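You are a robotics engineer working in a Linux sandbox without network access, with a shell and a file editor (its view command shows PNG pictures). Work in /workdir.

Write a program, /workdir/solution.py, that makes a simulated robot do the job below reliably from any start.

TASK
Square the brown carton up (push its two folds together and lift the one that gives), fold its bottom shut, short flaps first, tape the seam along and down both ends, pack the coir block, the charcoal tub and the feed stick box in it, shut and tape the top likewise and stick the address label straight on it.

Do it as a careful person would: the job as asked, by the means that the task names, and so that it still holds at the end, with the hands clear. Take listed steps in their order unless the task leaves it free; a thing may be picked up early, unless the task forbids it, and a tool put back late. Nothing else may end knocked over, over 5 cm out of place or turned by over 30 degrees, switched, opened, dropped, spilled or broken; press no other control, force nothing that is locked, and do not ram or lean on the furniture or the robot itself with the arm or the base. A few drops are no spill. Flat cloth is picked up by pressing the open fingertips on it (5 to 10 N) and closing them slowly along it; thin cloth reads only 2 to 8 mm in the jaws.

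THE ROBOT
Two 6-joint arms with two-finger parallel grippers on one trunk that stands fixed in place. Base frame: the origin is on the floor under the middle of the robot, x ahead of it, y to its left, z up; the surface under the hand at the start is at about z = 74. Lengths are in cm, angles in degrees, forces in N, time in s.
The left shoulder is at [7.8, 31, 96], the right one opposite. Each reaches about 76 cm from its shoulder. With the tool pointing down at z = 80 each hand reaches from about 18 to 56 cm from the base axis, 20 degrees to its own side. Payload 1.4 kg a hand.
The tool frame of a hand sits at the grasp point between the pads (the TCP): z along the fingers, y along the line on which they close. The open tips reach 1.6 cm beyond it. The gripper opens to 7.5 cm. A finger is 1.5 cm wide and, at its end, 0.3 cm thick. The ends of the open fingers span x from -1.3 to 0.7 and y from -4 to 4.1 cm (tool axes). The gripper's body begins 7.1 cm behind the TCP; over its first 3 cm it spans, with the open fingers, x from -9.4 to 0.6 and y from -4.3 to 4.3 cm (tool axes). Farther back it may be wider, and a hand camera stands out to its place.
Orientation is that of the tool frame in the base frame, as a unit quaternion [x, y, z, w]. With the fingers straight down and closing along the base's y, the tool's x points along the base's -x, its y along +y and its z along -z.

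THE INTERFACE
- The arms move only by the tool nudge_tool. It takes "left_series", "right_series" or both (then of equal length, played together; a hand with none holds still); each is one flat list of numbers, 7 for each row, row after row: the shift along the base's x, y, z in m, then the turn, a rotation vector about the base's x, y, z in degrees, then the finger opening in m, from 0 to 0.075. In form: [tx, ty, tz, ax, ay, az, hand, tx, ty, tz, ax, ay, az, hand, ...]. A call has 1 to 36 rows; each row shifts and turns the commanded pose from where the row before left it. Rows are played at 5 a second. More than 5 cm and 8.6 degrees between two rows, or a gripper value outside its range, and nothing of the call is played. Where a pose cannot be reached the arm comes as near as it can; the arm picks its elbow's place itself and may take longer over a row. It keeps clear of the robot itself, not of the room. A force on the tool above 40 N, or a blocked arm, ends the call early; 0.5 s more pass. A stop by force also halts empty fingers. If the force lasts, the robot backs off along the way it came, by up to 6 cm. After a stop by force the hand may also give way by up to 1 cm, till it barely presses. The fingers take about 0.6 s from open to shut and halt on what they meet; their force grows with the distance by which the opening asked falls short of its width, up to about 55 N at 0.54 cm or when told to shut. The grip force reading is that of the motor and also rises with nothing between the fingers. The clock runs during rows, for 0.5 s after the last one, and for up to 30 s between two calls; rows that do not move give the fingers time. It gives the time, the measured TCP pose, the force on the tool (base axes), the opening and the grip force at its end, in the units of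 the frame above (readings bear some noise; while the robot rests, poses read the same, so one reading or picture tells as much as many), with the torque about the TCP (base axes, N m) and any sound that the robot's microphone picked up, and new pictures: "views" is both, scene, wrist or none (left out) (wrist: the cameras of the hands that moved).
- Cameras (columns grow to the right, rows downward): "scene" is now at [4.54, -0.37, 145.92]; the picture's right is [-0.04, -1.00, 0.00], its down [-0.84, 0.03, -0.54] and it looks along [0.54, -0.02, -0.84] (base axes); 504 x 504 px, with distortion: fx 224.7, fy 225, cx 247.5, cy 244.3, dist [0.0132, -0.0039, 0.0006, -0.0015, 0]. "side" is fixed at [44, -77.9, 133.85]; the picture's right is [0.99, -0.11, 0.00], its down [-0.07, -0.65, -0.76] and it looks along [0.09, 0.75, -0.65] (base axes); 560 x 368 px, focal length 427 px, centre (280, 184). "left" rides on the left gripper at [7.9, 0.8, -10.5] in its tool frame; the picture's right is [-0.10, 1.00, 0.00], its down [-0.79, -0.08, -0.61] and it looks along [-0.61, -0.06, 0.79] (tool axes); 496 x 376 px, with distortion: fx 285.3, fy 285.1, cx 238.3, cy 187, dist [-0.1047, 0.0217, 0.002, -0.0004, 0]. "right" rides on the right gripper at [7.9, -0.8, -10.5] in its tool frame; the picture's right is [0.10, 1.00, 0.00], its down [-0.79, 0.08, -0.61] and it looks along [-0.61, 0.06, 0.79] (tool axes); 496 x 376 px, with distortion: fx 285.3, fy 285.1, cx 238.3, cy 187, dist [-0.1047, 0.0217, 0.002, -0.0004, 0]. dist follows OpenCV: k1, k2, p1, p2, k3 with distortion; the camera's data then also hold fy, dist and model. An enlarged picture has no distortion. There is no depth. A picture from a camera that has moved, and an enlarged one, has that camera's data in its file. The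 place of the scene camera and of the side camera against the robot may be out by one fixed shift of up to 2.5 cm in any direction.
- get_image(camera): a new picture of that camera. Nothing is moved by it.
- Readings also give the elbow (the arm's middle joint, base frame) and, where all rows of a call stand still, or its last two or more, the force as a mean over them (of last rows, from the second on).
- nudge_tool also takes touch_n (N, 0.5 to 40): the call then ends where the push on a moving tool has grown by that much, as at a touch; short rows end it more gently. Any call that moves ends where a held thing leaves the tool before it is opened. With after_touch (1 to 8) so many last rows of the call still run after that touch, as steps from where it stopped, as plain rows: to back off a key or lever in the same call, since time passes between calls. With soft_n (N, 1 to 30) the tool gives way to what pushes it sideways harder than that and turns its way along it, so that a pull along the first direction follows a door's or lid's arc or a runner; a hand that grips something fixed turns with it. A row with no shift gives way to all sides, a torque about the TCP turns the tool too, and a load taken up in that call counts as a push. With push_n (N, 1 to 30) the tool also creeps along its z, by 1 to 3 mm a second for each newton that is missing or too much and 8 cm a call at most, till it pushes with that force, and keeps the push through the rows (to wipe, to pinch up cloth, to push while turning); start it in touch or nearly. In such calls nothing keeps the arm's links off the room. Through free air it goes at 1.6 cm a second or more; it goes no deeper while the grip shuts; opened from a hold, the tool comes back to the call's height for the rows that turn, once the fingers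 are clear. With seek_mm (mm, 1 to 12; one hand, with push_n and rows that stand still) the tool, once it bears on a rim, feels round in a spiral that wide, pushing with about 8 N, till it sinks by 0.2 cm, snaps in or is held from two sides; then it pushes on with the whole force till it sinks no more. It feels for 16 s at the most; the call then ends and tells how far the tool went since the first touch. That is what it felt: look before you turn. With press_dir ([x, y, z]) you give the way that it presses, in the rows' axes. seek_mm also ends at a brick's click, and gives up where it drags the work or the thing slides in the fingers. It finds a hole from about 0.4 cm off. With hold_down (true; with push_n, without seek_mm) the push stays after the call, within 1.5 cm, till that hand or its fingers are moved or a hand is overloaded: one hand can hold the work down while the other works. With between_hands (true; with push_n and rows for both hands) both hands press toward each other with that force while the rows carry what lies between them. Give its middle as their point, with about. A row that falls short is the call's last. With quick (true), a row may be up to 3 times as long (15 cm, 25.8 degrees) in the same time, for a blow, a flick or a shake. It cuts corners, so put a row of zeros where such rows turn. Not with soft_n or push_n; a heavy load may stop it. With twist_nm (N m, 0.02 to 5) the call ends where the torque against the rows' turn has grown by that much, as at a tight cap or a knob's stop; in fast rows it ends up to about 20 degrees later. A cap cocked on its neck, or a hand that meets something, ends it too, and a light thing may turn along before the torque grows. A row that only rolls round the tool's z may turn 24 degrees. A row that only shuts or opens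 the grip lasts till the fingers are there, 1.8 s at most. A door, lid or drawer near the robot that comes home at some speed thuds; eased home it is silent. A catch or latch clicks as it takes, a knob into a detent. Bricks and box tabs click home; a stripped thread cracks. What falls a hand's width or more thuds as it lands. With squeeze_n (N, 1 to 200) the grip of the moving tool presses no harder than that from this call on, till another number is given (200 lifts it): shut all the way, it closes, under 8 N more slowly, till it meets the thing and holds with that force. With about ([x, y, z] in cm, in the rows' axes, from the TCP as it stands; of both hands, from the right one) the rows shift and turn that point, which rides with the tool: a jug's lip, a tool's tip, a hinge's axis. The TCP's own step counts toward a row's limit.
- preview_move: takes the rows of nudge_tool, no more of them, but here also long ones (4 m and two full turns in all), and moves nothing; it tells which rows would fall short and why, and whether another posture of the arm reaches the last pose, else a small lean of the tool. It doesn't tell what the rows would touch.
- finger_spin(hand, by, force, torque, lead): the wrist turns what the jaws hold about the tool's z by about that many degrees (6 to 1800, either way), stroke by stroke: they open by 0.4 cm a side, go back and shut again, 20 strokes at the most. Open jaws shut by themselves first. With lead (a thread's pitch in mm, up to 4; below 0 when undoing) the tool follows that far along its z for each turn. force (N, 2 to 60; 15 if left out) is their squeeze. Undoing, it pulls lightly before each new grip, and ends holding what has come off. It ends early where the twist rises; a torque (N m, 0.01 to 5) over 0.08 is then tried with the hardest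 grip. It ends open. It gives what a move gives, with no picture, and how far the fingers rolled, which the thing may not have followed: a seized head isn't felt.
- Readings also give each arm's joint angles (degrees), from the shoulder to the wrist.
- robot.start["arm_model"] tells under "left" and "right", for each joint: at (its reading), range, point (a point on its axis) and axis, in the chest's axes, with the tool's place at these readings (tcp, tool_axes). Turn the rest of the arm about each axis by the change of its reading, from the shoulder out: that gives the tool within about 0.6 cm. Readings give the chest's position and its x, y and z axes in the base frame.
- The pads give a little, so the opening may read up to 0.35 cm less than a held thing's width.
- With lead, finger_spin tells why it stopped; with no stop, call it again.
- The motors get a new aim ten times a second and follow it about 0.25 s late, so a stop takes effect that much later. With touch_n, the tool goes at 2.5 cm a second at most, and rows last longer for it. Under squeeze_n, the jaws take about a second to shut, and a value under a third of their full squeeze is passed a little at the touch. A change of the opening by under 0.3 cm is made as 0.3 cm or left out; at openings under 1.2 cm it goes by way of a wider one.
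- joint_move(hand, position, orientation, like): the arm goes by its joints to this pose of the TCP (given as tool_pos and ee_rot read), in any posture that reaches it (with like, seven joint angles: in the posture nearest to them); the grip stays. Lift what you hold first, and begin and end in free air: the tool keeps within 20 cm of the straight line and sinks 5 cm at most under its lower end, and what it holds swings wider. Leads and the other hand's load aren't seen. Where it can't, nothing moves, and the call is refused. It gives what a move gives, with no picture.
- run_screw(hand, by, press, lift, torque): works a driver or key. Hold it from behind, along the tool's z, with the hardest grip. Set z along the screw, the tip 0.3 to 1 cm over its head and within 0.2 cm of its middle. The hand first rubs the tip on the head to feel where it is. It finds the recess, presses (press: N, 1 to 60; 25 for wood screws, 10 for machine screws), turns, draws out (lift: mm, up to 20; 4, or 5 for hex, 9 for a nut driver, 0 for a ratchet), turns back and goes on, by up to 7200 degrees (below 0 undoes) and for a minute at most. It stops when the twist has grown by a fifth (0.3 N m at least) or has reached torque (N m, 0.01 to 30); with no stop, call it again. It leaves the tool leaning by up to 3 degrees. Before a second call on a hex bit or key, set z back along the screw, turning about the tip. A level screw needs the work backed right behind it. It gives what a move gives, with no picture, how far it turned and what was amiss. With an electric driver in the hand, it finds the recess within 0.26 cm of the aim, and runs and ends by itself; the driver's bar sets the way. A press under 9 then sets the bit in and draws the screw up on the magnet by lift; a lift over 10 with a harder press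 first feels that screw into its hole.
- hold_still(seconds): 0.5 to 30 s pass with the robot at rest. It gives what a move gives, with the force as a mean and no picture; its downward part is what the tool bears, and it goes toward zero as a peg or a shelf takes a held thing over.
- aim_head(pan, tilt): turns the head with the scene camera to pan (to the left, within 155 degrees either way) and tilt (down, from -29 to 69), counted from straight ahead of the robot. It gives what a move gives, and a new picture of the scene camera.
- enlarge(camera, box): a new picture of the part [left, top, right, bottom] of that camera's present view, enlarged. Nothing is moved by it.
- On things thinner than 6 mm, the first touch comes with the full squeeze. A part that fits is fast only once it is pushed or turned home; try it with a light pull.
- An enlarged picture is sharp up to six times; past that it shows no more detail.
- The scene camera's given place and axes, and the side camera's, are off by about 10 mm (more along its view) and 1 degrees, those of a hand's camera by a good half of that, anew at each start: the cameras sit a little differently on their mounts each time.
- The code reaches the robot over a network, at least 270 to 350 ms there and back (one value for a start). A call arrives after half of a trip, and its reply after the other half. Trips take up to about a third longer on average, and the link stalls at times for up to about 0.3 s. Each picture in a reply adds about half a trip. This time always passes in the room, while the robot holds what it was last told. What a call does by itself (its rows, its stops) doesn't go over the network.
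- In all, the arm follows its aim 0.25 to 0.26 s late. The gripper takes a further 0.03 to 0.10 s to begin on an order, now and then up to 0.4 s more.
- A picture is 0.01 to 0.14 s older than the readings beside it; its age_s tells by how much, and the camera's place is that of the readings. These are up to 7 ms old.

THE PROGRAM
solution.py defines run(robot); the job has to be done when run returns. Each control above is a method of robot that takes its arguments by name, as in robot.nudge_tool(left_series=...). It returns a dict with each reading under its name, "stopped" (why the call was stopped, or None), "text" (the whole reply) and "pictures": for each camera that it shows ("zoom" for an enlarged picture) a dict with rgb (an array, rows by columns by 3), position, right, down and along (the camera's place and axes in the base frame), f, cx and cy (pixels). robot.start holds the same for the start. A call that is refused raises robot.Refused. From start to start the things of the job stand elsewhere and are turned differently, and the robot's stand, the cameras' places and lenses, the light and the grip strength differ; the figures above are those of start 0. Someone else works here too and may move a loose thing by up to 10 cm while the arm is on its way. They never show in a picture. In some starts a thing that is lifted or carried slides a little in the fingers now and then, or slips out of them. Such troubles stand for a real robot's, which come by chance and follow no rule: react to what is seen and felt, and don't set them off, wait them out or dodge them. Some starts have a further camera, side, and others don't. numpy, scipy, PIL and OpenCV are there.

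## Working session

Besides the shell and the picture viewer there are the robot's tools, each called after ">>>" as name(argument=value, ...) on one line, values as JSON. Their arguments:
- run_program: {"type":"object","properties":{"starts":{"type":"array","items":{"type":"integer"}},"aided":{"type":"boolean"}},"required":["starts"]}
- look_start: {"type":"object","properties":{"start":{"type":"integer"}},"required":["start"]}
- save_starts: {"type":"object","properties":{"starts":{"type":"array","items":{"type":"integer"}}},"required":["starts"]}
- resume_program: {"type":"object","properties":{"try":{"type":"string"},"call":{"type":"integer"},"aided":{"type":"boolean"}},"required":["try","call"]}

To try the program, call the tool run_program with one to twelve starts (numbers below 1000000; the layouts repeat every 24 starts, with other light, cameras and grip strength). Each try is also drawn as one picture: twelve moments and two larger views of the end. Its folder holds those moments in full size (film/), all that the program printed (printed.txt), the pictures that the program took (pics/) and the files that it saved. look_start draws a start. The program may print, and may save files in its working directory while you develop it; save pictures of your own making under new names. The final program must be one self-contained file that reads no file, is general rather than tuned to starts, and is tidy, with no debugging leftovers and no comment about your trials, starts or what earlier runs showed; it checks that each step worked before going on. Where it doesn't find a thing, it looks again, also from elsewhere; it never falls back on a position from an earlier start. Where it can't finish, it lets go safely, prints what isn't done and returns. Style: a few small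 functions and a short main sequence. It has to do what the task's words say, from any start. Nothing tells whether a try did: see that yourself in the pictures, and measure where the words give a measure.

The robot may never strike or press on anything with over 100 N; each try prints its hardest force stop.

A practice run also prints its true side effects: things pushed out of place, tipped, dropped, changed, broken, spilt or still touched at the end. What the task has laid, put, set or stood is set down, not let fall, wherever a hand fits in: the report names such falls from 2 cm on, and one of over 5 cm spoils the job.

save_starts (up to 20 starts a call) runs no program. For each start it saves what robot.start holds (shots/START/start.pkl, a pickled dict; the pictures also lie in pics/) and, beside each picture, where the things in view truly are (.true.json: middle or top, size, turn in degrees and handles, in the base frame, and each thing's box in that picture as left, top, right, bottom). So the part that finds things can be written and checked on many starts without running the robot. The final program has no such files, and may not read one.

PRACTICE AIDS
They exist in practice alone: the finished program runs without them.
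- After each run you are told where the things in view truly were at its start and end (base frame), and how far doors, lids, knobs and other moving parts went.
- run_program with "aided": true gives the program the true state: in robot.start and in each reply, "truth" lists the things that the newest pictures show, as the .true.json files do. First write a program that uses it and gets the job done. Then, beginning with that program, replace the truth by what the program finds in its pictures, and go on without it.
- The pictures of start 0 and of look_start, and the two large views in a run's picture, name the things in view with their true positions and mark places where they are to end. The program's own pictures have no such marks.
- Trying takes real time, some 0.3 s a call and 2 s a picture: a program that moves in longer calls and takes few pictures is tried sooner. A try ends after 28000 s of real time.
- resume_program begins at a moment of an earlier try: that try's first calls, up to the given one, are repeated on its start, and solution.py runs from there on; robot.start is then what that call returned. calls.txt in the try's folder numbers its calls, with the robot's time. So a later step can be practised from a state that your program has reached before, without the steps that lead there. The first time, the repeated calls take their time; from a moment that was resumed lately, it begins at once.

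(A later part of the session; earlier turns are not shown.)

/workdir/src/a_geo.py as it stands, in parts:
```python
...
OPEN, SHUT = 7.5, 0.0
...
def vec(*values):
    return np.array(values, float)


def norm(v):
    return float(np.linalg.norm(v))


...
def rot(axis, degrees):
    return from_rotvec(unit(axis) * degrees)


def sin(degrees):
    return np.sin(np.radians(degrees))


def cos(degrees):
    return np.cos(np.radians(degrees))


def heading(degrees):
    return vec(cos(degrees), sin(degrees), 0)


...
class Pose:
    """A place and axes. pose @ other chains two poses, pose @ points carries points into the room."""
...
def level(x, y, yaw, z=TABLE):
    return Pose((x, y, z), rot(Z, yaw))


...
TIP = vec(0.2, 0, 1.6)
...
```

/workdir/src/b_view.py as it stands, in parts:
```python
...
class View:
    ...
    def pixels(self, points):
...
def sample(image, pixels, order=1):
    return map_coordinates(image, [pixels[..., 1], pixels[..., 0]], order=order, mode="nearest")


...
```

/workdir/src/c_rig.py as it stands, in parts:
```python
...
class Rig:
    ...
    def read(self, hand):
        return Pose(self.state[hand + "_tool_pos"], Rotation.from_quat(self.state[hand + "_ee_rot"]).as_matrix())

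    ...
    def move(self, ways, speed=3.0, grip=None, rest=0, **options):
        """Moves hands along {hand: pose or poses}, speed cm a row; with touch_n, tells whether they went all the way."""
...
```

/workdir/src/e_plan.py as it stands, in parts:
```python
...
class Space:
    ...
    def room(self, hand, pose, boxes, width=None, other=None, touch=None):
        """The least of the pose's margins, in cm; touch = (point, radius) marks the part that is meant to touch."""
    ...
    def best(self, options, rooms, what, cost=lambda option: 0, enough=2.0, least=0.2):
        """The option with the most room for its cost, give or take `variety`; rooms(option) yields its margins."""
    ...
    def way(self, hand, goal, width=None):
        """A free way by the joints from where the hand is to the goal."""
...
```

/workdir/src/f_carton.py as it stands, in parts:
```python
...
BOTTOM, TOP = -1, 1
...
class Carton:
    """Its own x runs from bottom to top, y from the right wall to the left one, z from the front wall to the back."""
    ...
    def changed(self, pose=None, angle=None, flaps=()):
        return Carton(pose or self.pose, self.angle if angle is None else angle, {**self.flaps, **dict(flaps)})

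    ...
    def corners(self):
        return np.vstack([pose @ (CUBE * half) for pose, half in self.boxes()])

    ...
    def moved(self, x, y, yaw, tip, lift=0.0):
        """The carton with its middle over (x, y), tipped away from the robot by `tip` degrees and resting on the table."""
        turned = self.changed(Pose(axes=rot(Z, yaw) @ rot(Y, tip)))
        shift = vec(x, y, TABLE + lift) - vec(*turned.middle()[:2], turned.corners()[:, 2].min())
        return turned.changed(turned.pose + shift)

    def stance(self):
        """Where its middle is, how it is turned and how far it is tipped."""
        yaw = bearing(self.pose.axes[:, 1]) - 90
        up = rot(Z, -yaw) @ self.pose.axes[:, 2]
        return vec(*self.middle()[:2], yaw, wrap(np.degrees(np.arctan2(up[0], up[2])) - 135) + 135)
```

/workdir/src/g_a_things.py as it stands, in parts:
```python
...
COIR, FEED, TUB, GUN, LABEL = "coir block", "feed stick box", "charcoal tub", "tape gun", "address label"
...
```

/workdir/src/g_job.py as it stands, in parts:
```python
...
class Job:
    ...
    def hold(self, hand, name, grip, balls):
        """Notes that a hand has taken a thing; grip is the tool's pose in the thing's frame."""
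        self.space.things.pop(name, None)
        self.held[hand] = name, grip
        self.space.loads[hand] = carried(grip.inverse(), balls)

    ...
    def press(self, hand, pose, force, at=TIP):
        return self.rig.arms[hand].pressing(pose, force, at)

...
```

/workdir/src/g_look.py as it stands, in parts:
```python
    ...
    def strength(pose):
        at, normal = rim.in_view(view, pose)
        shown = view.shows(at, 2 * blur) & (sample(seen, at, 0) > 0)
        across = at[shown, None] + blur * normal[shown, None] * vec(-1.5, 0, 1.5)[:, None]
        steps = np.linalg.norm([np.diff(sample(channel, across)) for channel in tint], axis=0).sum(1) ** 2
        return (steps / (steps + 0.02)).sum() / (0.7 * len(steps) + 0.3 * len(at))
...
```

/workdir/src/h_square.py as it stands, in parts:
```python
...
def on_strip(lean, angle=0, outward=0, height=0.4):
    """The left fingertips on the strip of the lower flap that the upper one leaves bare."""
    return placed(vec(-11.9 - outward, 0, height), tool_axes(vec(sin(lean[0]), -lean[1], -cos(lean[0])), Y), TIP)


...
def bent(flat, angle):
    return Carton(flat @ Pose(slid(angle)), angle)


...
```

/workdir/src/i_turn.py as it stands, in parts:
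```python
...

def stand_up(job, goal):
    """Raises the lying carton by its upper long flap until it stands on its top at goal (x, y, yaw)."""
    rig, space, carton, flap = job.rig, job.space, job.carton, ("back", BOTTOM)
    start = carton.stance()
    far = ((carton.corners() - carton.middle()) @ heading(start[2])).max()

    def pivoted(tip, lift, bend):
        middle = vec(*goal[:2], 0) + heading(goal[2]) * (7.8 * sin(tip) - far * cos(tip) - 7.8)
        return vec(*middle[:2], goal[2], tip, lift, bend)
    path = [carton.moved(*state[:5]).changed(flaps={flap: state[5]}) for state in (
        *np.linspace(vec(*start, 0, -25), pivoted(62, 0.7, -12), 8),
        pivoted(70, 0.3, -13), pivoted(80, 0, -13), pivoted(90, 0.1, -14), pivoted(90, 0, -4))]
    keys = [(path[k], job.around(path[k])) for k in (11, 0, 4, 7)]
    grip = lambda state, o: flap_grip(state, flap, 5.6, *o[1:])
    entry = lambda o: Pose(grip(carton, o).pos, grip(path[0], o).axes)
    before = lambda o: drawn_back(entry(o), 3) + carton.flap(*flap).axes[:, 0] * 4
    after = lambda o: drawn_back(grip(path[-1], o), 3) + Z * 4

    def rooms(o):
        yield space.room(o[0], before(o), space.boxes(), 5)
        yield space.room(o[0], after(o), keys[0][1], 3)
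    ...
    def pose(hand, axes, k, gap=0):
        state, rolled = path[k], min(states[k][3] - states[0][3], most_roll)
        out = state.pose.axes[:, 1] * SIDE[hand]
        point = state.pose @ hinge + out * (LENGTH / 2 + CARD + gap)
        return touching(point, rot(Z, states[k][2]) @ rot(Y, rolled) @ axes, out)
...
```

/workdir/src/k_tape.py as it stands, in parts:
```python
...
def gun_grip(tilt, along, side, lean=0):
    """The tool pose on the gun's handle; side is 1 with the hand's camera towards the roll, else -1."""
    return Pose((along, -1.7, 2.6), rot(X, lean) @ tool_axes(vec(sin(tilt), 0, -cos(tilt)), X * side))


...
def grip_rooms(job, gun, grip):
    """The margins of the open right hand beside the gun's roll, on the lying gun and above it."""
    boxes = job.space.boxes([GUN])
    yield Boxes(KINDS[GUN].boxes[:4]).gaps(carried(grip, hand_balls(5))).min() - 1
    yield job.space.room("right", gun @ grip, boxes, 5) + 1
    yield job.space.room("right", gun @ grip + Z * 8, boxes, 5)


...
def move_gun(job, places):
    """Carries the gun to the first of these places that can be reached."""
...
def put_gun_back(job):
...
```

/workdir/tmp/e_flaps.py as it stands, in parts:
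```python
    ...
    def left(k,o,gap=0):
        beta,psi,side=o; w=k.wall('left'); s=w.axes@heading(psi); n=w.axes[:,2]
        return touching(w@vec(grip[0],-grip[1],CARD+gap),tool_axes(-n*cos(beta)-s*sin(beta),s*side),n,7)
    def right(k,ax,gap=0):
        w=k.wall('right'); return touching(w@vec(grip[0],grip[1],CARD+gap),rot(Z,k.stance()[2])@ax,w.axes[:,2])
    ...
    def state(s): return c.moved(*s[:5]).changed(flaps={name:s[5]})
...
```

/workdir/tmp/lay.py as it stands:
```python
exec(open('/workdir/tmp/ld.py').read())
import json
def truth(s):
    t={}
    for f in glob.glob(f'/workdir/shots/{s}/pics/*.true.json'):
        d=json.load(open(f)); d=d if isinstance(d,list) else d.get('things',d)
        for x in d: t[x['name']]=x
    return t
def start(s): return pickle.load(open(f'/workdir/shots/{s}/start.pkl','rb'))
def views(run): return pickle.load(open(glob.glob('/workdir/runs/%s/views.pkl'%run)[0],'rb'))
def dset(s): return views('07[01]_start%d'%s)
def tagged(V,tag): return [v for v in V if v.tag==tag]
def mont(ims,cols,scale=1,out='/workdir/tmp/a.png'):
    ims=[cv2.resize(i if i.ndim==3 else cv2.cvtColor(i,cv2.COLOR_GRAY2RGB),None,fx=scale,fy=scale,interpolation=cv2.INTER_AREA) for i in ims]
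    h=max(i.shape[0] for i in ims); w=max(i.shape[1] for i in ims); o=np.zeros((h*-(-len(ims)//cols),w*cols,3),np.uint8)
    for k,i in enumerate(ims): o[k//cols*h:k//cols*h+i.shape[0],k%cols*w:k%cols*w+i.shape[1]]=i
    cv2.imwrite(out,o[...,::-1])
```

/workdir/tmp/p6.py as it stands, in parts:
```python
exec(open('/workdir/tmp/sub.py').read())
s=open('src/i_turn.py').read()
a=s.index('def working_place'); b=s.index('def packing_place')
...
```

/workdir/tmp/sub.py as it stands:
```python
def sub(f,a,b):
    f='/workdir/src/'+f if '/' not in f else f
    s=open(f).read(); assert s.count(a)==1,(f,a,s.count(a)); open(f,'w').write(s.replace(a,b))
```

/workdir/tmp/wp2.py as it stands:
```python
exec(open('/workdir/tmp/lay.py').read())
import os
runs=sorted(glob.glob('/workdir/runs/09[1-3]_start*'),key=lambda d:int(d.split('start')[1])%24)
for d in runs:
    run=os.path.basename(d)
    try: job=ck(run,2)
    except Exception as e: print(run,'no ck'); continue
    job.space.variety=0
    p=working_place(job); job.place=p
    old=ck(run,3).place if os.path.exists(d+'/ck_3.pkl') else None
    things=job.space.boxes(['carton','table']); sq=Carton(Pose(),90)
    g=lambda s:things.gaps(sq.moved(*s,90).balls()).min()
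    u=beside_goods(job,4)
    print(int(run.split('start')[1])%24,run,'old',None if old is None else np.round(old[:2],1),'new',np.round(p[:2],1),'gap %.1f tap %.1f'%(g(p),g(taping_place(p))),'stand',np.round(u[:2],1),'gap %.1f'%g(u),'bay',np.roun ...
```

```bash
cd /workdir; sed -i 's/    job.space.variety=0/    job.space.variety=0; job.space.random=np.random.default_rng(0)/' tmp/wp2.py; python tmp/wp2.py 2>&1 | grep -v "^ *>"
```

```text
0 091_start96 old [ 43. -23.] new [ 43. -23.] gap 9.8 tap 9.9 stand [ 43. -23.] gap 9.8 bay [ 43. -23.]
0 093_start120 old [ 43. -23.] new [ 43. -23.] gap 9.9 tap 9.9 stand [ 43. -23.] gap 9.9 bay [ 43. -23.]
1 091_start97 old [ 43. -23.] new [ 43. -23.] gap 10.9 tap 10.3 stand [ 43. -23.] gap 10.9 bay [ 43. -23.]
1 093_start121 old [ 43. -23.] new [ 43. -23.] gap 10.7 tap 10.1 stand [ 43. -23.] gap 10.7 bay [ 43. -23.]
2 093_start122 old [ 43. -21.] new [ 43. -21.] gap 15.6 tap 15.4 stand [ 43. -21.] gap 15.6 bay [ 43. -21.]
2 091_start98 old [ 43. -21.] new [ 43. -21.] gap 15.7 tap 15.5 stand [ 43. -21.] gap 15.7 bay [ 43. -21.]
3 093_start123 old [ 43. -21.] new [ 43. -21.] gap 16.5 tap 16.7 stand [ 43. -21.] gap 16.5 bay [ 43. -21.]
3 091_start99 old [ 43. -21.] new [ 43. -21.] gap 16.2 tap 16.4 stand [ 43. -21.] gap 16.2 bay [ 43. -21.]
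4 091_start100 old [ 43. -25.] new [ 43. -25.] gap 8.4 tap 8.4 stand [ 43. -25.] gap 8.4 bay [ 43. -25.]
4 093_start124 old [ 43. -25.] new [ 43. -25.] gap 8.5 tap 8.5 stand [ 43. -25.] gap 8.5 bay [ 43. -25.]
5 093_start125 old [ 43. -21.] new [ 43. -21.] gap 15.1 tap 14.8 stand [ 43. -21.] gap 15.1 bay [ 43. -21.]
5 091_start101 old [ 43. -21.] new [ 43. -21.] gap 15.7 tap 15.2 stand [ 43. -21.] gap 15.7 bay [ 43. -21.]
6 093_start126 old [ 43. -21.] new [ 43. -21.] gap 9.8 tap 9.3 stand [ 43. -21.] gap 9.8 bay [ 43. -21.]
6 091_start102 old [ 43. -21.] new [ 43. -21.] gap 9.8 tap 9.3 stand [ 43. -21.] gap 9.8 bay [ 43. -21.]
7 092_start103 old [ 43. -25.] new [ 43. -25.] gap 3.6 tap 3.5 stand [ 43.  -25.4] gap 4.0 bay [ 43.  -28.9]
8 092_start104 old [ 43. -25.] new [ 43. -25.] gap 6.1 tap 6.7 stand [ 43. -25.] gap 6.1 bay [ 43. -25.]
9 092_start105 old [ 43. -21.] new [ 43. -21.] gap 9.2 tap 8.6 stand [ 43. -21.] gap 9.2 bay [ 43. -21.]
10 092_start106 old [ 43. -25.] new [ 43. -25.] gap 12.6 tap 12.2 stand [ 43. -25.] gap 12.6 bay [ 43. -25.]
11 092_start107 old [ 43. -25.] new [ 43. -25.] gap 8.2 tap 8.2 stand [ 43. -25.] gap 8.2 bay [ 43. -25.]
12 092_start108 old [ 43. -21.] new [ 43. -21.] gap 18.0 tap 17.5 stand [ 43. -21.] gap 18.0 bay [ 43. -21.]
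13 092_start109 old [ 43. -21.] new [ 43. -21.] gap 4.6 tap 4.9 stand [ 43. -21.] gap 4.6 bay [ 43. -21.]
14 092_start110 old [ 43. -21.] new [ 43. -21.] gap 10.4 tap 10.0 stand [ 43. -21.] gap 10.4 bay [ 43. -21.]
15 092_start111 old [ 43. -21.] new [ 43. -21.] gap 13.7 tap 13.2 stand [ 43. -21.] gap 13.7 bay [ 43. -21.]
16 092_start112 old [ 47.5 -23. ] new [ 47.5 -23. ] gap 9.1 tap 9.1 stand [ 47.5 -23. ] gap 9.1 bay [ 47.5 -23. ]
17 092_start113 old [ 43. -21.] new [ 43. -21.] gap 7.2 tap 6.6 stand [ 43. -21.] gap 7.2 bay [ 43. -21.]
18 092_start114 old [ 43. -23.] new [ 43. -23.] gap 8.9 tap 8.1 stand [ 43. -23.] gap 8.9 bay [ 43. -23.]
19 091_start91 old [ 43. -25.] new [ 43. -25.] gap 12.6 tap 13.4 stand [ 43. -25.] gap 12.6 bay [ 43. -25.]
19 093_start115 old [ 43. -25.] new [ 43. -25.] gap 12.4 tap 13.1 stand [ 43. -25.] gap 12.4 bay [ 43. -25.]
20 091_start92 old [ 47.5 -21. ] new [ 47.5 -21. ] gap 8.1 tap 8.0 stand [ 47.5 -21. ] gap 8.1 bay [ 47.5 -21. ]
20 093_start116 old [ 47.8 -21. ] new [ 47.8 -21. ] gap 8.2 tap 8.2 stand [ 47.8 -21. ] gap 8.2 bay [ 47.8 -21. ]
21 091_start93 old [ 47.2 -25. ] new [ 47.2 -25. ] gap 2.2 tap 2.2 stand [ 47.2 -26.8] gap 4.0 bay [ 47.2 -30.3]
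21 093_start117 old [ 47.8 -19. ] new [ 47.8 -25. ] gap 1.0 tap 1.1 stand [ 47.8 -28. ] gap 4.0 bay [ 47.8 -31.5]
22 091_start94 old [ 43. -25.] new [ 43. -25.] gap 5.2 tap 5.5 stand [ 43. -25.] gap 5.2 bay [ 43. -25.]
22 093_start118 old [ 43. -25.] new [ 43. -25.] gap 5.3 tap 5.5 stand [ 43. -25.] gap 5.3 bay [ 43. -25.]
23 093_start119 old [ 47.2 -25. ] new [ 47.2 -25. ] gap 1.7 tap 1.7 stand [ 47.2 -27.3] gap 4.0 bay [ 47.2 -30.8]
23 091_start95 old [ 47.2 -25. ] new [ 47.2 -25. ] gap 1.9 tap 1.9 stand [ 47.2 -27.1] gap 4.0 bay [ 47.2 -30.6]
```

```bash
cd /workdir; python tmp/final.py; awk 'length>125{print FILENAME": "FNR": "length": "$0}' src/[a-y]*.py | grep -v dev1; grep -n "on_strip" src/*.py
```

```text
local unused on_strip ['angle']
long stand_up 36
2497 lines; longest 142 ; over 125: 16
src/e_plan.py: 69: 128:         yield inside(first + (last - first) * random.uniform(-0.1, 1.1) + spread * random.normal(size=6) - (0, 12, 0, -8, 0, 0))
src/e_plan.py: 175: 132:         self.rig.move({hand: max(ways, key=lambda way: sum(min(0.3, room(pose)) - 0.4 for pose in way) + room(way[-1]))}, speed=1.5)
src/g_look.py: 70: 130:         pose = max((pose @ level(*move, 0) for move in moves), key=lambda pose: strength(pose) - norm(pose.pos - before.pos) / 80)
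src/g_see.py: 41: 127:         """Where the brightness is not as it should be: outer faces that look upwards are bright, steep and inner ones dark."""
src/h_square.py: 50: 142:         pose, carton = flat @ part(lean, angle, gap) + Z * gap / 2, bent(flat, angle) if part in (at_foot, over_fold) else Carton(flat, angle)
src/h_square.py: 142: 130:     push = lambda angle: job.press("right", right(angle), flat.axes @ vec(0, np.interp(angle, (20, 60), (7, 3)), 2 * (angle > 3)))
src/h_square.py: 148: 126:     rig.move({"right": [right(70), right(55), right(36), right(36, 2.5) + Z * 3], "left": [hold(2)] + [hold(0)] * 3}, speed=1)
src/h_square.py: 166: 127:     rig.move({"left": [left(angle, 2) for angle in angles], "right": [right(angle, 2) for angle in angles]}, speed=0.8, rest=1)
src/harness.py: 18: 170:         n,start,job=_pk.load(open(_RESUME,'rb')); r=_Count(robot,n,start); job.rig.robot=r; job.rig.state=robot.start if 'left_tool_pos' in robot.start else job.rig.state
src/k_tape.py: 48: 129:     rooms = lambda o: chain(grip_rooms(job, places[o[0]], gun_grip(*o[1:4])), grip_rooms(job, job.places[GUN], gun_grip(*o[1:])))
src/k_tape.py: 49: 129:     place, *grip = job.space.best([(place, *grip) for place in range(len(places)) for grip in grips], rooms, "move the tape gun",
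src/k_tape.py: 50: 131:                                   lambda o: o[0] / len(places) + abs(o[1] - 10) / 60 - (o[2] + 5) / 6 + abs(o[4]) / 15, enough=1.5)
src/k_tape.py: 75: 132:             move_gun(job, [job.homes[GUN] @ Pose(shift, rot(Z, yaw)) for yaw in (0, 12, -12) for shift in (0 * X, -1.5 * X, Y - X)])
src/k_tape.py: 120: 127:         cuts = lambda points: [sample(tint[..., k], view.pixels(self.seam @ (np.array(points)[:, None] + across[:, None] * X)))
src/l_pack.py: 92: 133:     shift = space.best(shifts, lambda shift: (room(shift, 0) + 2, room(shift, 4), 9 * (room(shift / 2, 0) - min(1, room(0, 0))) + 6),
src/m_label.py: 22: 128:     return [place @ (grip + vec(ahead, 0, height)) for ahead, height in ((1.5, 8), (1.5, 5.3), (0.7, 4), (0, 2.5), (-0.3, 0.9))]
src/m_label.py: 59: 131:     rooms = lambda axes: (space.room("right", pose(spot, axes), boxes, SHUT, other, (pose(spot, axes) @ TIP, 6)) for spot in spots)
src/h_square.py:6:def on_strip(lean, angle=0, outward=0, height=0.4):
src/h_square.py:37:SQUARING = {on_strip: ("left", list(product((36, 32, 42), (0.15, 0.4))), (2, 45, 85), SHUT),
src/h_square.py:53:    if part is on_strip:
src/h_square.py:54:        yield job.space.stand.gaps(job.space.balls(hand, flat @ on_strip(lean, 0, 2), width)[:-2]).min() - 0.9
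src/h_square.py:132:    left_lean, right_lean = squaring_lean(job, on_strip), squaring_lean(job, at_fold)
src/h_square.py:134:    for hand, beside in (("right", at_fold(right_lean, 0, 1.5)), ("left", on_strip(left_lean, 0, 2, 0.1))):
src/h_square.py:139:    left = lambda outward, height: flat @ on_strip(left_lean, 0, outward, height) + lower["left"]
```

```bash
cd /workdir; sed -n 1,60p src/h_square.py; sed -n 128,170p src/h_square.py
```

```text
# ---------------------------------------------------------------- squaring the carton up
# Each of the four poses below is given in the flat carton's frame, for a choice of lean and the walls' angle.

def on_strip(lean, angle=0, outward=0, height=0.4):
    """The left fingertips on the strip of the lower flap that the upper one leaves bare."""
    return placed(vec(-11.9 - outward, 0, height), tool_axes(vec(sin(lean[0]), -lean[1], -cos(lean[0])), Y), TIP)


def at_fold(lean, angle, gap=0):
    """The right fingertips beside the fold that gives."""
    point = vec(-3, -11.2 - WIDTH * cos(angle) - gap, max(0.15, WIDTH * sin(angle) - 0.3 - angle / 70))
    return placed(point, rot(Y, -lean) @ tool_axes(vec(0, sin(8), -cos(8)), -X), TIP)


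def slid(angle):
    """The carton is moved to the right while it is bent, to leave room on its left."""
    return Y * np.interp(angle, (32, 95), (0, -8))


def at_foot(lean, angle, gap=0):
    """The left fingertips against the fold that stays on the table."""
    point = vec(-1, 11.1 + (CARD - 0.9 * cos(angle)) / sin(angle) + gap, 1.3) + slid(angle)
    along = X * lean + rot(X, -np.interp(angle, (40, 90, 110), (20, 40, 50))) @ -Z
    return placed(point, tool_axes(along, -X), TIP)


def over_fold(lean, angle, gap=0):
    """The right fingers, a little open, astride the raised fold."""
    axes = rot(Y, -lean) @ tool_axes(vec(0, sin(40), -cos(40)), -X)
    reach = np.interp(angle, (35, 50, 70, 90, 110), (4, 3.3, 2.5, 2, 1.5))
    height = 0.7 + WIDTH * (1 if 90 < angle < 109 else sin(angle))
    return placed(vec(-1, reach - gap - 11 - WIDTH * cos(angle), height) + slid(angle), axes, TIP + Y * 1.5)


SQUARING = {on_strip: ("left", list(product((36, 32, 42), (0.15, 0.4))), (2, 45, 85), SHUT),
            at_fold: ("right", (0, 15, -15, 30), (2, 45, 85), SHUT),
            at_foot: ("left", (0.3, 0, 0.6), (32, 70, 90, 108), SHUT),
            over_fold: ("right", (0, 15, -15, 30, 37), (32, 70, 108, 135), 3)}


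def bent(flat, angle):
    return Carton(flat @ Pose(slid(angle)), angle)


def squaring_rooms(job, flat, part, lean):
    hand, _, angles, width = SQUARING[part]
    for angle, gap in [(angle, 0) for angle in angles] + [(32, 4.5), (95, 3)] * (part is over_fold):
        pose, carton = flat @ part(lean, angle, gap) + Z * gap / 2, bent(flat, angle) if part in (at_foot, over_fold) else Carton(flat, angle)
        boxes = job.space.boxes(["carton"]) if part is over_fold else job.around(carton)
        yield job.space.room(hand, pose, boxes, width, touch=(pose @ TIP, 6)) + (0.7 if part is at_foot else 0)
    if part is on_strip:
        yield job.space.stand.gaps(job.space.balls(hand, flat @ on_strip(lean, 0, 2), width)[:-2]).min() - 0.9


def squaring_lean(job, part):
    leans = SQUARING[part][1]
    return job.space.best(leans, lambda lean: squaring_rooms(job, job.carton.pose, part, lean),
                          "square the carton", lambda lean: leans.index(lean) / 4, 1.5, -0.3)

def ease_open(job):
    """The left hand holds the lower wall down while the right one pushes its fold in and lifts it."""
    rig, space = job.rig, job.space
    left_lean, right_lean = squaring_lean(job, on_strip), squaring_lean(job, at_fold)
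    flat, lower = job.carton.pose, {}
    for hand, beside in (("right", at_fold(right_lean, 0, 1.5)), ("left", on_strip(left_lean, 0, 2, 0.1))):
        space.travel(hand, flat @ beside + Z * 2.5, width=SHUT)
        rig.move({hand: flat @ beside + Z * 1.4}, speed=1)
        lower[hand] = Z * (min((rig.touch(hand, -Z, 3.6) @ TIP)[2], TABLE + 0.35) - (flat @ beside @ TIP)[2])
        flat = confirm_flat(job, 1.2)
    left = lambda outward, height: flat @ on_strip(left_lean, 0, outward, height) + lower["left"]
    right = lambda angle, gap=0: flat @ at_fold(right_lean, angle, gap) + lower["right"]
    hold = lambda force: job.press("left", left(0, 0.4), flat.axes @ vec(0, -force, -16))
    push = lambda angle: job.press("right", right(angle), flat.axes @ vec(0, np.interp(angle, (20, 60), (7, 3)), 2 * (angle > 3)))
    between = 0.81 - 0.4 * left_lean[1]
    rig.move({"left": [left(2, between), left(0, between), left(0, 0.3), hold(0)]}, speed=0.4, rest=2)
    rig.move({"right": [right(0, 1), push(0)], "left": [hold(0), hold(3)]}, speed=0.5, rest=1)
    for angles in (np.linspace(4, 30, 7), np.linspace(34, 85, 12)):
        rig.move({"right": [push(angle) for angle in angles]}, speed=0.6, rest=1)
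    rig.move({"right": [right(70), right(55), right(36), right(36, 2.5) + Z * 3], "left": [hold(2)] + [hold(0)] * 3}, speed=1)
    rig.move({"left": [left(0, 0.6), left(1.5, 2), left(5, 5)]}, speed=1)
    job.expect(Carton(flat, 32))


def bend_square(job):
    """Pushes the two folds together and on past square, so that the walls spring back to it."""
    rig, space, start = job.rig, job.space, job.carton.angle
    flat = job.carton.pose @ Pose(-slid(start))
    left_lean, right_lean = squaring_lean(job, at_foot), squaring_lean(job, over_fold)
    left = lambda angle, force, gap=0: job.press("left", flat @ at_foot(left_lean, angle, gap), flat.axes @ Y * -force)
    right = lambda angle, force, gap=0: job.press("right", flat @ over_fold(right_lean, angle, gap), flat.axes @ Y * force)
    space.travel("left", left(start, 0, 1) + Z * 5, width=SHUT)
    space.travel("right", right(start, 0, 4.5) + Z * 2, width=3)
    confirm_carton(job)
    rig.move({"left": [left(start, 0, 1), left(start, 0, 0.5)],
              "right": [right(start, 0, 4) + Z * 0.6, right(start, 0, 1) + Z * 0.3]}, speed=1.2)
    angles = np.linspace(start, 108, 16)
    rig.move({"left": [left(angle, 2) for angle in angles], "right": [right(angle, 2) for angle in angles]}, speed=0.8, rest=1)
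    rig.move({"right": [right(111, 1), right(116, 0), right(116, 0), right(116, 0)],
              "left": [left(110, 0), left(110, 0, 1.5) + Z, left(110, 0, 4) + Z * 4.5, left(110, 0, 13) + Z * 16]}, speed=1)
    rig.move({"right": [right(angle, 0) for angle in np.linspace(116, 142, 6)]}, speed=0.8, rest=8)
    rig.move({"right": [right(angle, 0) for angle in np.linspace(142, 95, 8)] + [right(95, 0, 3) + Z * 2.5]}, speed=1.2)
```

```bash
cd /workdir; sed -n 62,74p src/g_look.py; sed -n 38,44p src/g_see.py; sed -n 40,80p src/k_tape.py; sed -n 116,124p src/k_tape.py; sed -n 86,96p src/l_pack.py
```

```text
def look_again(job, view, kind, before):
    """The pose in which a new picture shows a thing, or None if it has been moved."""
    seen = np.uint8(~job.hidden(view, before.pos, kind is not FLAT))
    per_cm, pose = view.focal[0] / norm(view.camera.pos - before.pos), before
    turn = 40 * (len(kind.yaws) > 1) / np.ptp(kind.rim.points, axis=0).max()
    for step, reach in ((0.4, 14), (0.2, 3), (0.08, 2)):
        strength = rim_strength(view, seen, kind.rim, max(1, 0.4 * step * per_cm))
        moves = step * np.array(list(product(range(-reach, reach + 1), range(-reach, reach + 1), {-2 * turn, 0, 2 * turn})))
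        pose = max((pose @ level(*move, 0) for move in moves), key=lambda pose: strength(pose) - norm(pose.pos - before.pos) / 80)
    found, ahead = strength(pose) > 0.3, heading(bearing(view.camera.axes[:, 2]))
    if steepness(view) < 44:
        pose -= 0.7 * ahead * ((pose.pos - before.pos) @ ahead)
    return pose if found and pose.gap(before)[0] < 2.3 else None
        return faces

    def misshaded(self, carton, faces):
        """Where the brightness is not as it should be: outer faces that look upwards are bright, steep and inner ones dark."""
        shades = [np.interp(pose.axes[2, 2], (0.05, 0.25, 0.72, 0.95), (-1, 0, 0, 1))
                  if (self.view.camera.pos - pose.pos) @ pose.axes[:, 2] > 0 else -1 for pose, _ in carton.boxes()]
        return (-np.float32([0] + shades)[faces] * self.lit).clip(0)
    locate(job, GUN, radius=20)


def move_gun(job, places):
    """Carries the gun to the first of these places that can be reached."""
    locate(job, GUN)
    grips = [grip for grip in product(range(-10, 31, 10), (-5, -6.5, -8), (-1, 1), (0, -14, 14, -24, 24))
             if min(grip_rooms(job, job.places[GUN], gun_grip(*grip))) > 0.2]
    rooms = lambda o: chain(grip_rooms(job, places[o[0]], gun_grip(*o[1:4])), grip_rooms(job, job.places[GUN], gun_grip(*o[1:])))
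    place, *grip = job.space.best([(place, *grip) for place in range(len(places)) for grip in grips], rooms, "move the tape gun",
                                  lambda o: o[0] / len(places) + abs(o[1] - 10) / 60 - (o[2] + 5) / 6 + abs(o[4]) / 15, enough=1.5)
    take_gun(job, gun_grip(*grip))
    job.hold("right", GUN, gun_grip(*grip[:3]), GUN_BALLS)
    leave_gun(job, places[place])


def lay_gun_ready(job):
    """Lays the gun aside, turned so that the hand can take it the way round that taping needs."""
    if GUN in job.turned and min(grip_rooms(job, job.places[GUN], TAPING_GRIP)) > 0.5:
        return
    roll, things = job.homes[GUN] @ ROLL, job.space.boxes([GUN, "table"])
    gap = lambda place: things.gaps(carried(place, GUN_BALLS)).min()
    places = [placed(vec(x, y, roll[2]), rot(Z, yaw), ROLL) for x, y, yaw in product(
        np.arange(job.edge + 8, roll[0] + 1, 2), range(-62, -47, 2), (35, 42, 50, 60))]
    places = [place for place in places if gap(place) > 1.5 and min(grip_rooms(job, place, TAPING_GRIP)) > 1.2]
    move_gun(job, sorted(places, key=lambda place: norm(place @ ROLL - (41, -59, 77)) - min(gap(place), 8))[:40])
    job.turned.add(GUN)


def put_gun_back(job):
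    for attempt in range(4):
        off, turn = job.places[GUN].gap(job.homes[GUN])
        if off < 3 and turn < 20:
            return
        try:
            move_gun(job, [job.homes[GUN] @ Pose(shift, rot(Z, yaw)) for yaw in (0, 12, -12) for shift in (0 * X, -1.5 * X, Y - X)])
        except NoWay:
            lay_gun_ready(job)
    raise Failed("the tape gun is not back in its place")


        """Steers by what the head sees: the seam's dark line, and the edge between the roller's black end and its tape."""
        middle, across = vec(0, self.roller()[1], max(self.roller()[2], 1.2)), np.arange(-7, 4, 0.05)
        view = self.rig.zoom(around_point(self.seam @ middle, 7))
        tint = tints(cv2.GaussianBlur(view.rgb, (0, 0), 1)) - view.grey
        cuts = lambda points: [sample(tint[..., k], view.pixels(self.seam @ (np.array(points)[:, None] + across[:, None] * X)))
                               for k in (0, 2)]
        facing = unit((self.seam.inverse() @ view.camera.pos - middle) * (0, 1, 1))
        red, bright = np.mean(cuts([middle + 1.2 * rot(X, turn) @ facing for turn in range(-30, 31, 15)]), axis=1)
        edge = max(range(36, 162), key=lambda k: (red + bright)[k + 4] - (red + bright)[k - 4])

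def drag_clear(job, name):
    """A fingertip presses on one of the goods and draws it out of a place where the fingers can't get round it."""
    rig, space, start = job.rig, job.space, job.places[name]
    room = lambda shift, lift: table_room(job, name, start + shift, lift)
    shifts = [heading(angle) * length for angle, length in product(range(0, 360, 15), (3, 5, 7))]
    shift = space.best(shifts, lambda shift: (room(shift, 0) + 2, room(shift, 4), 9 * (room(shift / 2, 0) - min(1, room(0, 0))) + 6),
                       "draw the %s clear" % name, lambda shift: norm(shift) / 10, 6)
    way = lambda axes: [touching(start @ (Z * SIZES[name][2]) + shift * part, axes, Z) for part in (0, 0.5, 1)]
    boxes = space.boxes([name])
    hand, axes = space.best(product(SIDE, tips_first(tool_turns(48, 12))),
```

```bash
cd /workdir; cp -r src old/src_093; python - <<'E'
exec(open('/workdir/tmp/sub.py').read())
sub('e_plan.py','''        yield inside(first + (last - first) * random.uniform(-0.1, 1.1) + spread * random.normal(size=6) - (0, 12, 0, -8, 0, 0))
''','''        between = first + (last - first) * random.uniform(-0.1, 1.1)
        yield inside(between + spread * random.normal(size=6) - (0, 12, 0, -8, 0, 0))
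''')
sub('e_plan.py','''        self.rig.move({hand: max(ways, key=lambda way: sum(min(0.3, room(pose)) - 0.4 for pose in way) + room(way[-1]))}, speed=1.5)
''','''        freedom = lambda way: sum(min(0.3, room(pose)) - 0.4 for pose in way) + room(way[-1])
        self.rig.move({hand: max(ways, key=freedom)}, speed=1.5)
''')
sub('g_look.py','''        pose = max((pose @ level(*move, 0) for move in moves), key=lambda pose: strength(pose) - norm(pose.pos - before.pos) / 80)
''','''        pose = max((pose @ level(*move, 0) for move in moves),
                   key=lambda pose: strength(pose) - norm(pose.pos - before.pos) / 80)
''')
sub('g_see.py','''"""Where the brightness is not as it should be: outer faces that look upwards are bright, steep and inner ones dark."""''',
'''"""Where the brightness is wrong: outer faces that look upwards should be bright, steep and inner ones dark."""''')
sub('h_square.py','''def on_strip(lean, angle=0, outward=0, height=0.4):''','''def on_strip(lean, _angle=0, outward=0, height=0.4):''')
sub('h_square.py','''        pose, carton = flat @ part(lean, angle, gap) + Z * gap / 2, bent(flat, angle) if part in (at_foot, over_fold) else Carton(flat, angle)
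''','''        pose = flat @ part(lean, angle, gap) + Z * gap / 2
        carton = bent(flat, angle) if part in (at_foot, over_fold) else Carton(flat, angle)
''')
sub('h_square.py','''    push = lambda angle: job.press("right", right(angle), flat.axes @ vec(0, np.interp(angle, (20, 60), (7, 3)), 2 * (angle > 3)))
''','''    push = lambda angle: job.press("right", right(angle),
                                   flat.axes @ vec(0, np.interp(angle, (20, 60), (7, 3)), 2 * (angle > 3)))
''')
sub('h_square.py','''right(36, 2.5) + Z * 3], "left": [hold(2)] + [hold(0)] * 3}, speed=1)''','''right(36, 2.5) + Z * 3],
              "left": [hold(2)] + [hold(0)] * 3}, speed=1)''')
sub('h_square.py','''    rig.move({"left": [left(angle, 2) for angle in angles], "right": [right(angle, 2) for angle in angles]}, speed=0.8, rest=1)
''','''    rig.move({"left": [left(angle, 2) for angle in angles],
              "right": [right(angle, 2) for angle in angles]}, speed=0.8, rest=1)
''')
sub('k_tape.py','''    rooms = lambda o: chain(grip_rooms(job, places[o[0]], gun_grip(*o[1:4])), grip_rooms(job, job.places[GUN], gun_grip(*o[1:])))
    place, *grip = job.space.best([(place, *grip) for place in range(len(places)) for grip in grips], rooms, "move the tape gun",
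                                  lambda o: o[0] / len(places) + abs(o[1] - 10) / 60 - (o[2] + 5) / 6 + abs(o[4]) / 15, enough=1.5)
''','''    rooms = lambda o: chain(grip_rooms(job, places[o[0]], gun_grip(*o[1:4])),
                            grip_rooms(job, job.places[GUN], gun_grip(*o[1:])))
    cost = lambda o: o[0] / len(places) + abs(o[1] - 10) / 60 - (o[2] + 5) / 6 + abs(o[4]) / 15
    options = [(place, *grip) for place in range(len(places)) for grip in grips]
    place, *grip = job.space.best(options, rooms, "move the tape gun", cost, enough=1.5)
''')
sub('k_tape.py','''def put_gun_back(job):
    for attempt in range(4):''','''def put_gun_back(job):
    homes = [job.homes[GUN] @ Pose(shift, rot(Z, yaw)) for yaw in (0, 12, -12) for shift in (0 * X, -1.5 * X, Y - X)]
    for attempt in range(4):''')
sub('k_tape.py','''move_gun(job, [job.homes[GUN] @ Pose(shift, rot(Z, yaw)) for yaw in (0, 12, -12) for shift in (0 * X, -1.5 * X, Y - X)])''','''move_gun(job, homes)''')
sub('k_tape.py','''        cuts = lambda points: [sample(tint[..., k], view.pixels(self.seam @ (np.array(points)[:, None] + across[:, None] * X)))
                               for k in (0, 2)]
''','''        lines = lambda points: view.pixels(self.seam @ (np.array(points)[:, None] + across[:, None] * X))
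        cuts = lambda points: [sample(tint[..., k], lines(points)) for k in (0, 2)]
''')
sub('l_pack.py','''    shift = space.best(shifts, lambda shift: (room(shift, 0) + 2, room(shift, 4), 9 * (room(shift / 2, 0) - min(1, room(0, 0))) + 6),
                       "draw the %s clear" % name, lambda shift: norm(shift) / 10, 6)
''','''    rooms = lambda shift: (room(shift, 0) + 2, room(shift, 4), 9 * (room(shift / 2, 0) - min(1, room(0, 0))) + 6)
    shift = space.best(shifts, rooms, "draw the %s clear" % name, lambda shift: norm(shift) / 10, 6)
''')
sub('m_label.py','''    return [place @ (grip + vec(ahead, 0, height)) for ahead, height in ((1.5, 8), (1.5, 5.3), (0.7, 4), (0, 2.5), (-0.3, 0.9))]
''','''    return [place @ (grip + vec(ahead, 0, height))
            for ahead, height in ((1.5, 8), (1.5, 5.3), (0.7, 4), (0, 2.5), (-0.3, 0.9))]
''')
sub('m_label.py','''    rooms = lambda axes: (space.room("right", pose(spot, axes), boxes, SHUT, other, (pose(spot, axes) @ TIP, 6)) for spot in spots)
''','''    rooms = lambda axes: (space.room("right", pose(spot, axes), boxes, SHUT, other, (pose(spot, axes) @ TIP, 6))
                          for spot in spots)
''')
sub('i_turn.py','''def stand_up(job, goal):
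    """Raises the lying carton by its upper long flap until it stands on its top at goal (x, y, yaw)."""
    rig, space, carton, flap = job.rig, job.space, job.carton, ("back", BOTTOM)
    start = carton.stance()
    far = ((carton.corners() - carton.middle()) @ heading(start[2])).max()

    def pivoted(tip, lift, bend):
        middle = vec(*goal[:2], 0) + heading(goal[2]) * (7.8 * sin(tip) - far * cos(tip) - 7.8)
        return vec(*middle[:2], goal[2], tip, lift, bend)
    path = [carton.moved(*state[:5]).changed(flaps={flap: state[5]}) for state in (
        *np.linspace(vec(*start, 0, -25), pivoted(62, 0.7, -12), 8),
        pivoted(70, 0.3, -13), pivoted(80, 0, -13), pivoted(90, 0.1, -14), pivoted(90, 0, -4))]
    keys =''','''def rising(carton, flap, goal):
    """Twelve states of the lying carton as this flap draws it up and on to its top at goal."""
    start = carton.stance()
    far = ((carton.corners() - carton.middle()) @ heading(start[2])).max()

    def pivoted(tip, lift, bend):
        middle = vec(*goal[:2], 0) + heading(goal[2]) * (7.8 * sin(tip) - far * cos(tip) - 7.8)
        return vec(*middle[:2], goal[2], tip, lift, bend)
    return [carton.moved(*state[:5]).changed(flaps={flap: state[5]}) for state in (
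        *np.linspace(vec(*start, 0, -25), pivoted(62, 0.7, -12), 8),
        pivoted(70, 0.3, -13), pivoted(80, 0, -13), pivoted(90, 0.1, -14), pivoted(90, 0, -4))]


def stand_up(job, goal):
    """Raises the lying carton by its upper long flap until it stands on its top at goal (x, y, yaw)."""
    rig, space, carton, flap = job.rig, job.space, job.carton, ("back", BOTTOM)
    path = rising(carton, flap, goal)
    keys =''')
E
grep -n "lines\b" src/k_tape.py | head; sed -n 96,104p src/l_pack.py; python tmp/final.py; tmp/mk.sh 0-16; (N=3 timeout 560 tmp/all.sh +noise > /tmp/all.out 2>&1); grep -v "DRY: load" /tmp/all.out | grep -v "step 16 ok troubles 0"; grep -c "step 16 ok" /tmp/all.out
```

```text
123:        lines = lambda points: view.pixels(self.seam @ (np.array(points)[:, None] + across[:, None] * X))
124:        cuts = lambda points: [sample(tint[..., k], lines(points)) for k in (0, 2)]
    hand, axes = space.best(product(SIDE, tips_first(tool_turns(48, 12))),
                            lambda o: (space.room(o[0], pose, boxes, SHUT) for pose in way(o[1])),
                            "draw the %s clear" % name, lambda o: 3 + 3 * o[1][2, 2])
    job.park(other_hand(hand))
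    space.travel(hand, drawn_back(way(axes)[0], 2), width=SHUT)
    lower = rig.touch(hand, axes[:, 2], 3.5).pos - way(axes)[0].pos
    rig.move({hand: [job.press(hand, pose + Z * lower[2], unit(shift) * pull - Z * 6)
                     for pose, pull in zip(way(axes), (0, 3, 3))]}, speed=0.6, rest=1)
    rig.move({hand: [rig.pose(hand), rig.pose(hand) + Z * 3]}, speed=1)
local unused on_strip ['_angle']
2514 lines; longest 125 ; over 125: 0
24
```

>>> run_program(starts=[127,128,130,131,132,133,134,136,137,138,141,143], aided=true)

```text
start 127: the program ran to its end; ended at 2138 s after 636 calls; force stops 0; side effects: none; picture: runs/094_start127/film.png
truly, at the start (base frame, cm): brown carton middle [44.2, -25.8, 74.2], turned -53.0 degrees; coir block middle [39.1, -5.3, 75.8], turned 2.0 degrees; brown carton inside top [40.6, -28.5, 81.8], turned -53.0 degrees; charcoal tub middle [40.8, 2.4, 76.8], turned 78.0 degrees; feed stick box middle [50.8, -1.6, 75.5], turned 88.0 degrees; address label middle [62.2, -5.1, 81.5], turned -84.0 degrees; brown carton left bottom flap middle [35.3, -28.1, 74.8], turned to 0.0 degrees (shut 90.0, open 0.0); brown carton front bottom flap middle [37.1, -31.1, 74.2], turned to 0.0 degrees (shut 90.0, open 0.0); brown carton left wall middle [42.1, -23.0, 74.8], turned to 2.0 degrees (shut 90.0, open 0.0); brown carton back bottom flap middle [46.2, -43.1, 75.1], turned to 0.0 degrees (shut 90.0, open 0.0); brown carton left top flap middle [48.8, -17.8, 74.8], turned to 0.0 degrees (shut 90.0, open 0.0); brown carton front top flap middle [51.3, -20.4, 74.2], turned to 0.0 degrees (shut 90.0, open 0.0); brown carton back wall middle [53.3, -37.7, 75.1], turned to 178.0 degrees (shut 90.0, open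 0.0); brown carton back top flap middle [60.3, -32.3, 75.1], turned to 0.0 degrees (shut 90.0, open 0.0)
truly, at the end (base frame, cm): brown carton middle [50.1, -20.7, 79.2], turned -61.0 degrees; coir block middle [48.0, -23.1, 76.5], turned -62.0 degrees; brown carton inside top [43.4, -24.4, 74.8], turned -61.0 degrees; charcoal tub middle [41.9, -24.1, 77.1], turned 75.0 degrees; feed stick box middle [45.4, -30.8, 76.2], turned 118.0 degrees; address label middle [45.9, -23.2, 84.5], turned -150.0 degrees; brown carton back wall middle [36.7, -28.2, 79.2], turned to 90.2 degrees (shut 90.0, open 0.0); brown carton back top flap middle [40.1, -26.4, 84.3], turned to 90.2 degrees (shut 90.0, open 0.0); green tape gun middle [50.5, -61.6, 76.9], turned -1.0 degrees; brown carton right top flap middle [47.0, -30.9, 83.9], turned to 90.0 degrees (shut 90.0, open 0.0); brown carton right wall middle [48.9, -34.2, 79.2], turned to 89.8 degrees (shut 90.0, open 0.0); brown carton back bottom flap middle [40.1, -26.4, 74.2], turned to 90.0 degrees (shut 90.0, open 0.0)
truly, parts that move: brown carton left bottom flap turns from 90 (shut) to 0 (open) degrees: 0 at the start, 0 to 150.3 on the way, 89.7 at the end; brown carton front bottom flap turns from 90 (shut) to 0 (open) degrees: 0 at the start, -1.5 to 90.4 on the way, 90 at the end; brown carton left wall turns from 90 (shut) to 0 (open) degrees: 2 at the start, 2 to 135 on the way, 89.8 at the end; brown carton back bottom flap turns from 90 (shut) to 0 (open) degrees: 0 at the start, -18.9 to 90.4 on the way, 90 at the end; brown carton left top flap turns from 90 (shut) to 0 (open) degrees: 0 at the start, 0 to 147.9 on the way, 90 at the end; brown carton front top flap turns from 90 (shut) to 0 (open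) degrees: 0 at the start, -1.6 to 90.3 on the way, 90.3 at the end; brown carton back wall turns from 90 (shut) to 0 (open) degrees: 178 at the start, 45 to 178 on the way, 90.2 at the end; brown carton back top flap turns from 90 (shut) to 0 (open) degrees: 0 at the start, -1.1 to 90.3 on the way, 90.2 at the end
step 16 ok troubles 1 real 4633

start 128: the program ran to its end; ended at 1984 s after 601 calls; force stops 0; side effects: none; picture: runs/094_start128/film.png
truly, at the start (base frame, cm): brown carton middle [40.8, -21.9, 74.2], turned -69.0 degrees; coir block middle [37.4, 1.9, 75.8], turned -6.0 degrees; brown carton inside top [36.6, -23.5, 81.8], turned -69.0 degrees; charcoal tub middle [50.0, -3.5, 76.8], turned -12.0 degrees; feed stick box middle [49.1, 7.5, 75.5], turned 154.0 degrees; address label middle [63.6, 3.3, 81.5], turned -84.0 degrees; brown carton left bottom flap middle [31.6, -21.6, 74.8], turned to 0.0 degrees (shut 90.0, open 0.0); brown carton front bottom flap middle [32.5, -25.1, 74.2], turned to 0.0 degrees (shut 90.0, open 0.0); brown carton left wall middle [39.5, -18.6, 74.8], turned to 2.0 degrees (shut 90.0, open 0.0); brown carton back bottom flap middle [37.8, -39.0, 75.1], turned to 0.0 degrees (shut 90.0, open 0.0); brown carton left top flap middle [47.4, -15.5, 74.8], turned to 0.0 degrees (shut 90.0, open 0.0); brown carton back wall middle [46.1, -35.9, 75.1], turned to 178.0 degrees (shut 90.0, open 0.0); brown carton front top flap middle [49.1, -18.7, 74.2], turned to 0.0 degrees (shut 90.0, open 0.0); brown carton back top flap middle [54.4, -32.7, 75.1], turned to 0.0 degrees (shut 90.0, open 0.0)
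truly, at the end (base frame, cm): brown carton middle [50.5, -20.2, 79.2], turned -61.0 degrees; coir block middle [48.5, -22.9, 76.5], turned -63.0 degrees; brown carton inside top [43.7, -24.0, 74.8], turned -61.0 degrees; charcoal tub middle [42.8, -24.1, 77.1], turned 154.0 degrees; feed stick box middle [45.7, -30.6, 76.2], turned 119.0 degrees; address label middle [46.7, -22.0, 84.5], turned -151.0 degrees; green tape gun middle [48.6, -58.9, 76.9], turned 21.0 degrees; brown carton back wall middle [37.2, -28.0, 79.2], turned to 91.4 degrees (shut 90.0, open 0.0); brown carton back top flap middle [40.5, -26.2, 84.3], turned to 90.2 degrees (shut 90.0, open 0.0); brown carton right top flap middle [47.3, -30.6, 83.9], turned to 90.0 degrees (shut 90.0, open 0.0); brown carton right wall middle [49.2, -33.9, 79.2], turned to 88.6 degrees (shut 90.0, open 0.0); brown carton back bottom flap middle [40.5, -26.2, 74.2], turned to 90.0 degrees (shut 90.0, open 0.0)
truly, parts that move: brown carton left bottom flap turns from 90 (shut) to 0 (open) degrees: 0 at the start, 0 to 149 on the way, 89.7 at the end; brown carton front bottom flap turns from 90 (shut) to 0 (open) degrees: 0 at the start, -3.9 to 90.3 on the way, 90 at the end; brown carton left wall turns from 90 (shut) to 0 (open) degrees: 2 at the start, 2 to 135 on the way, 88.6 at the end; brown carton back bottom flap turns from 90 (shut) to 0 (open) degrees: 0 at the start, -17.4 to 90.3 on the way, 90 at the end; brown carton left top flap turns from 90 (shut) to 0 (open) degrees: 0 at the start, 0 to 148.2 on the way, 90 at the end; brown carton back wall turns from 90 (shut) to 0 (open) degrees: 178 at the start, 45 to 178 on the way, 91.4 at the end; brown carton front top flap turns from 90 (shut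) to 0 (open) degrees: 0 at the start, -0.4 to 90.3 on the way, 90.3 at the end; brown carton back top flap turns from 90 (shut) to 0 (open) degrees: 0 at the start, -1.4 to 90.3 on the way, 90.2 at the end
step 16 ok troubles 0 real 4320

start 130: the program ran to its end; ended at 1977 s after 607 calls; force stops 0; side effects: none; picture: runs/094_start130/film.png
truly, at the start (base frame, cm): brown carton middle [38.1, -13.0, 74.2], turned -97.0 degrees; coir block middle [34.0, 3.0, 75.8], turned -2.0 degrees; brown carton inside top [33.7, -12.4, 81.8], turned -97.0 degrees; charcoal tub middle [32.6, 13.3, 76.8], turned -83.0 degrees; feed stick box middle [46.1, 5.8, 75.5], turned -90.0 degrees; address label middle [55.9, 6.2, 81.5], turned -116.0 degrees; brown carton back wall middle [36.2, -27.8, 75.1], turned to 178.0 degrees (shut 90.0, open 0.0); brown carton back bottom flap middle [27.4, -26.7, 75.1], turned to 0.0 degrees (shut 90.0, open 0.0); brown carton front bottom flap middle [29.3, -11.9, 74.2], turned to 0.0 degrees (shut 90.0, open 0.0); brown carton left wall middle [38.5, -9.5, 74.8], turned to 2.0 degrees (shut 90.0, open 0.0); brown carton left bottom flap middle [30.1, -8.4, 74.8], turned to 0.0 degrees (shut 90.0, open 0.0); brown carton back top flap middle [45.0, -28.9, 75.1], turned to 0.0 degrees (shut 90.0, open 0.0); brown carton front top flap middle [46.9, -14.1, 74.2], turned to 0.0 degrees (shut 90.0, open 0.0); brown carton left top flap middle [46.9, -10.5, 74.8], turned to 0.0 degrees (shut 90.0, open 0.0); green tape gun middle [45.7, -46.8, 76.9], turned 6.0 degrees; label feeder middle [58.2, 5.0, 77.7], turned -116.0 degrees
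truly, at the end (base frame, cm): brown carton middle [50.0, -20.2, 79.2], turned -61.0 degrees; coir block middle [47.7, -22.2, 76.5], turned -64.0 degrees; brown carton inside top [43.2, -23.8, 74.8], turned -61.0 degrees; charcoal tub middle [41.7, -23.7, 77.3], turned 48.0 degrees; feed stick box middle [45.0, -30.6, 76.2], turned -62.0 degrees; address label middle [46.5, -22.6, 84.5], turned -151.0 degrees; green tape gun middle [45.3, -47.2, 76.9], turned 5.0 degrees; brown carton back wall middle [36.8, -28.1, 79.2], turned to 92.6 degrees (shut 90.0, open 0.0); brown carton back top flap middle [40.2, -26.2, 84.3], turned to 90.2 degrees (shut 90.0, open 0.0); brown carton right top flap middle [46.8, -30.7, 83.9], turned to 90.0 degrees (shut 90.0, open 0.0); brown carton right wall middle [48.7, -33.9, 79.2], turned to 87.4 degrees (shut 90.0, open 0.0); brown carton back bottom flap middle [40.2, -26.2, 74.2], turned to 90.0 degrees (shut 90.0, open 0.0)
truly, parts that move: brown carton back wall turns from 90 (shut) to 0 (open) degrees: 178 at the start, 45 to 178 on the way, 92.6 at the end; brown carton back bottom flap turns from 90 (shut) to 0 (open) degrees: 0 at the start, -17.5 to 90.3 on the way, 90 at the end; brown carton front bottom flap turns from 90 (shut) to 0 (open) degrees: 0 at the start, -2.8 to 90.3 on the way, 90 at the end; brown carton left wall turns from 90 (shut) to 0 (open) degrees: 2 at the start, 2 to 135 on the way, 87.4 at the end; brown carton left bottom flap turns from 90 (shut) to 0 (open) degrees: 0 at the start, 0 to 145.8 on the way, 89.7 at the end; brown carton back top flap turns from 90 (shut) to 0 (open) degrees: 0 at the start, -1.4 to 90.3 on the way, 90.2 at the end; brown carton front top flap turns from 90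 (shut) to 0 (open) degrees: 0 at the start, -0.8 to 90.3 on the way, 90.3 at the end; brown carton left top flap turns from 90 (shut) to 0 (open) degrees: 0 at the start, -1.9 to 149.4 on the way, 90 at the end
step 16 ok troubles 0 real 4331

start 131: the program ran to its end; ended at 1458 s after 452 calls; force stops 0; side effects: swap coir is still touched; picture: runs/094_start131/film.png
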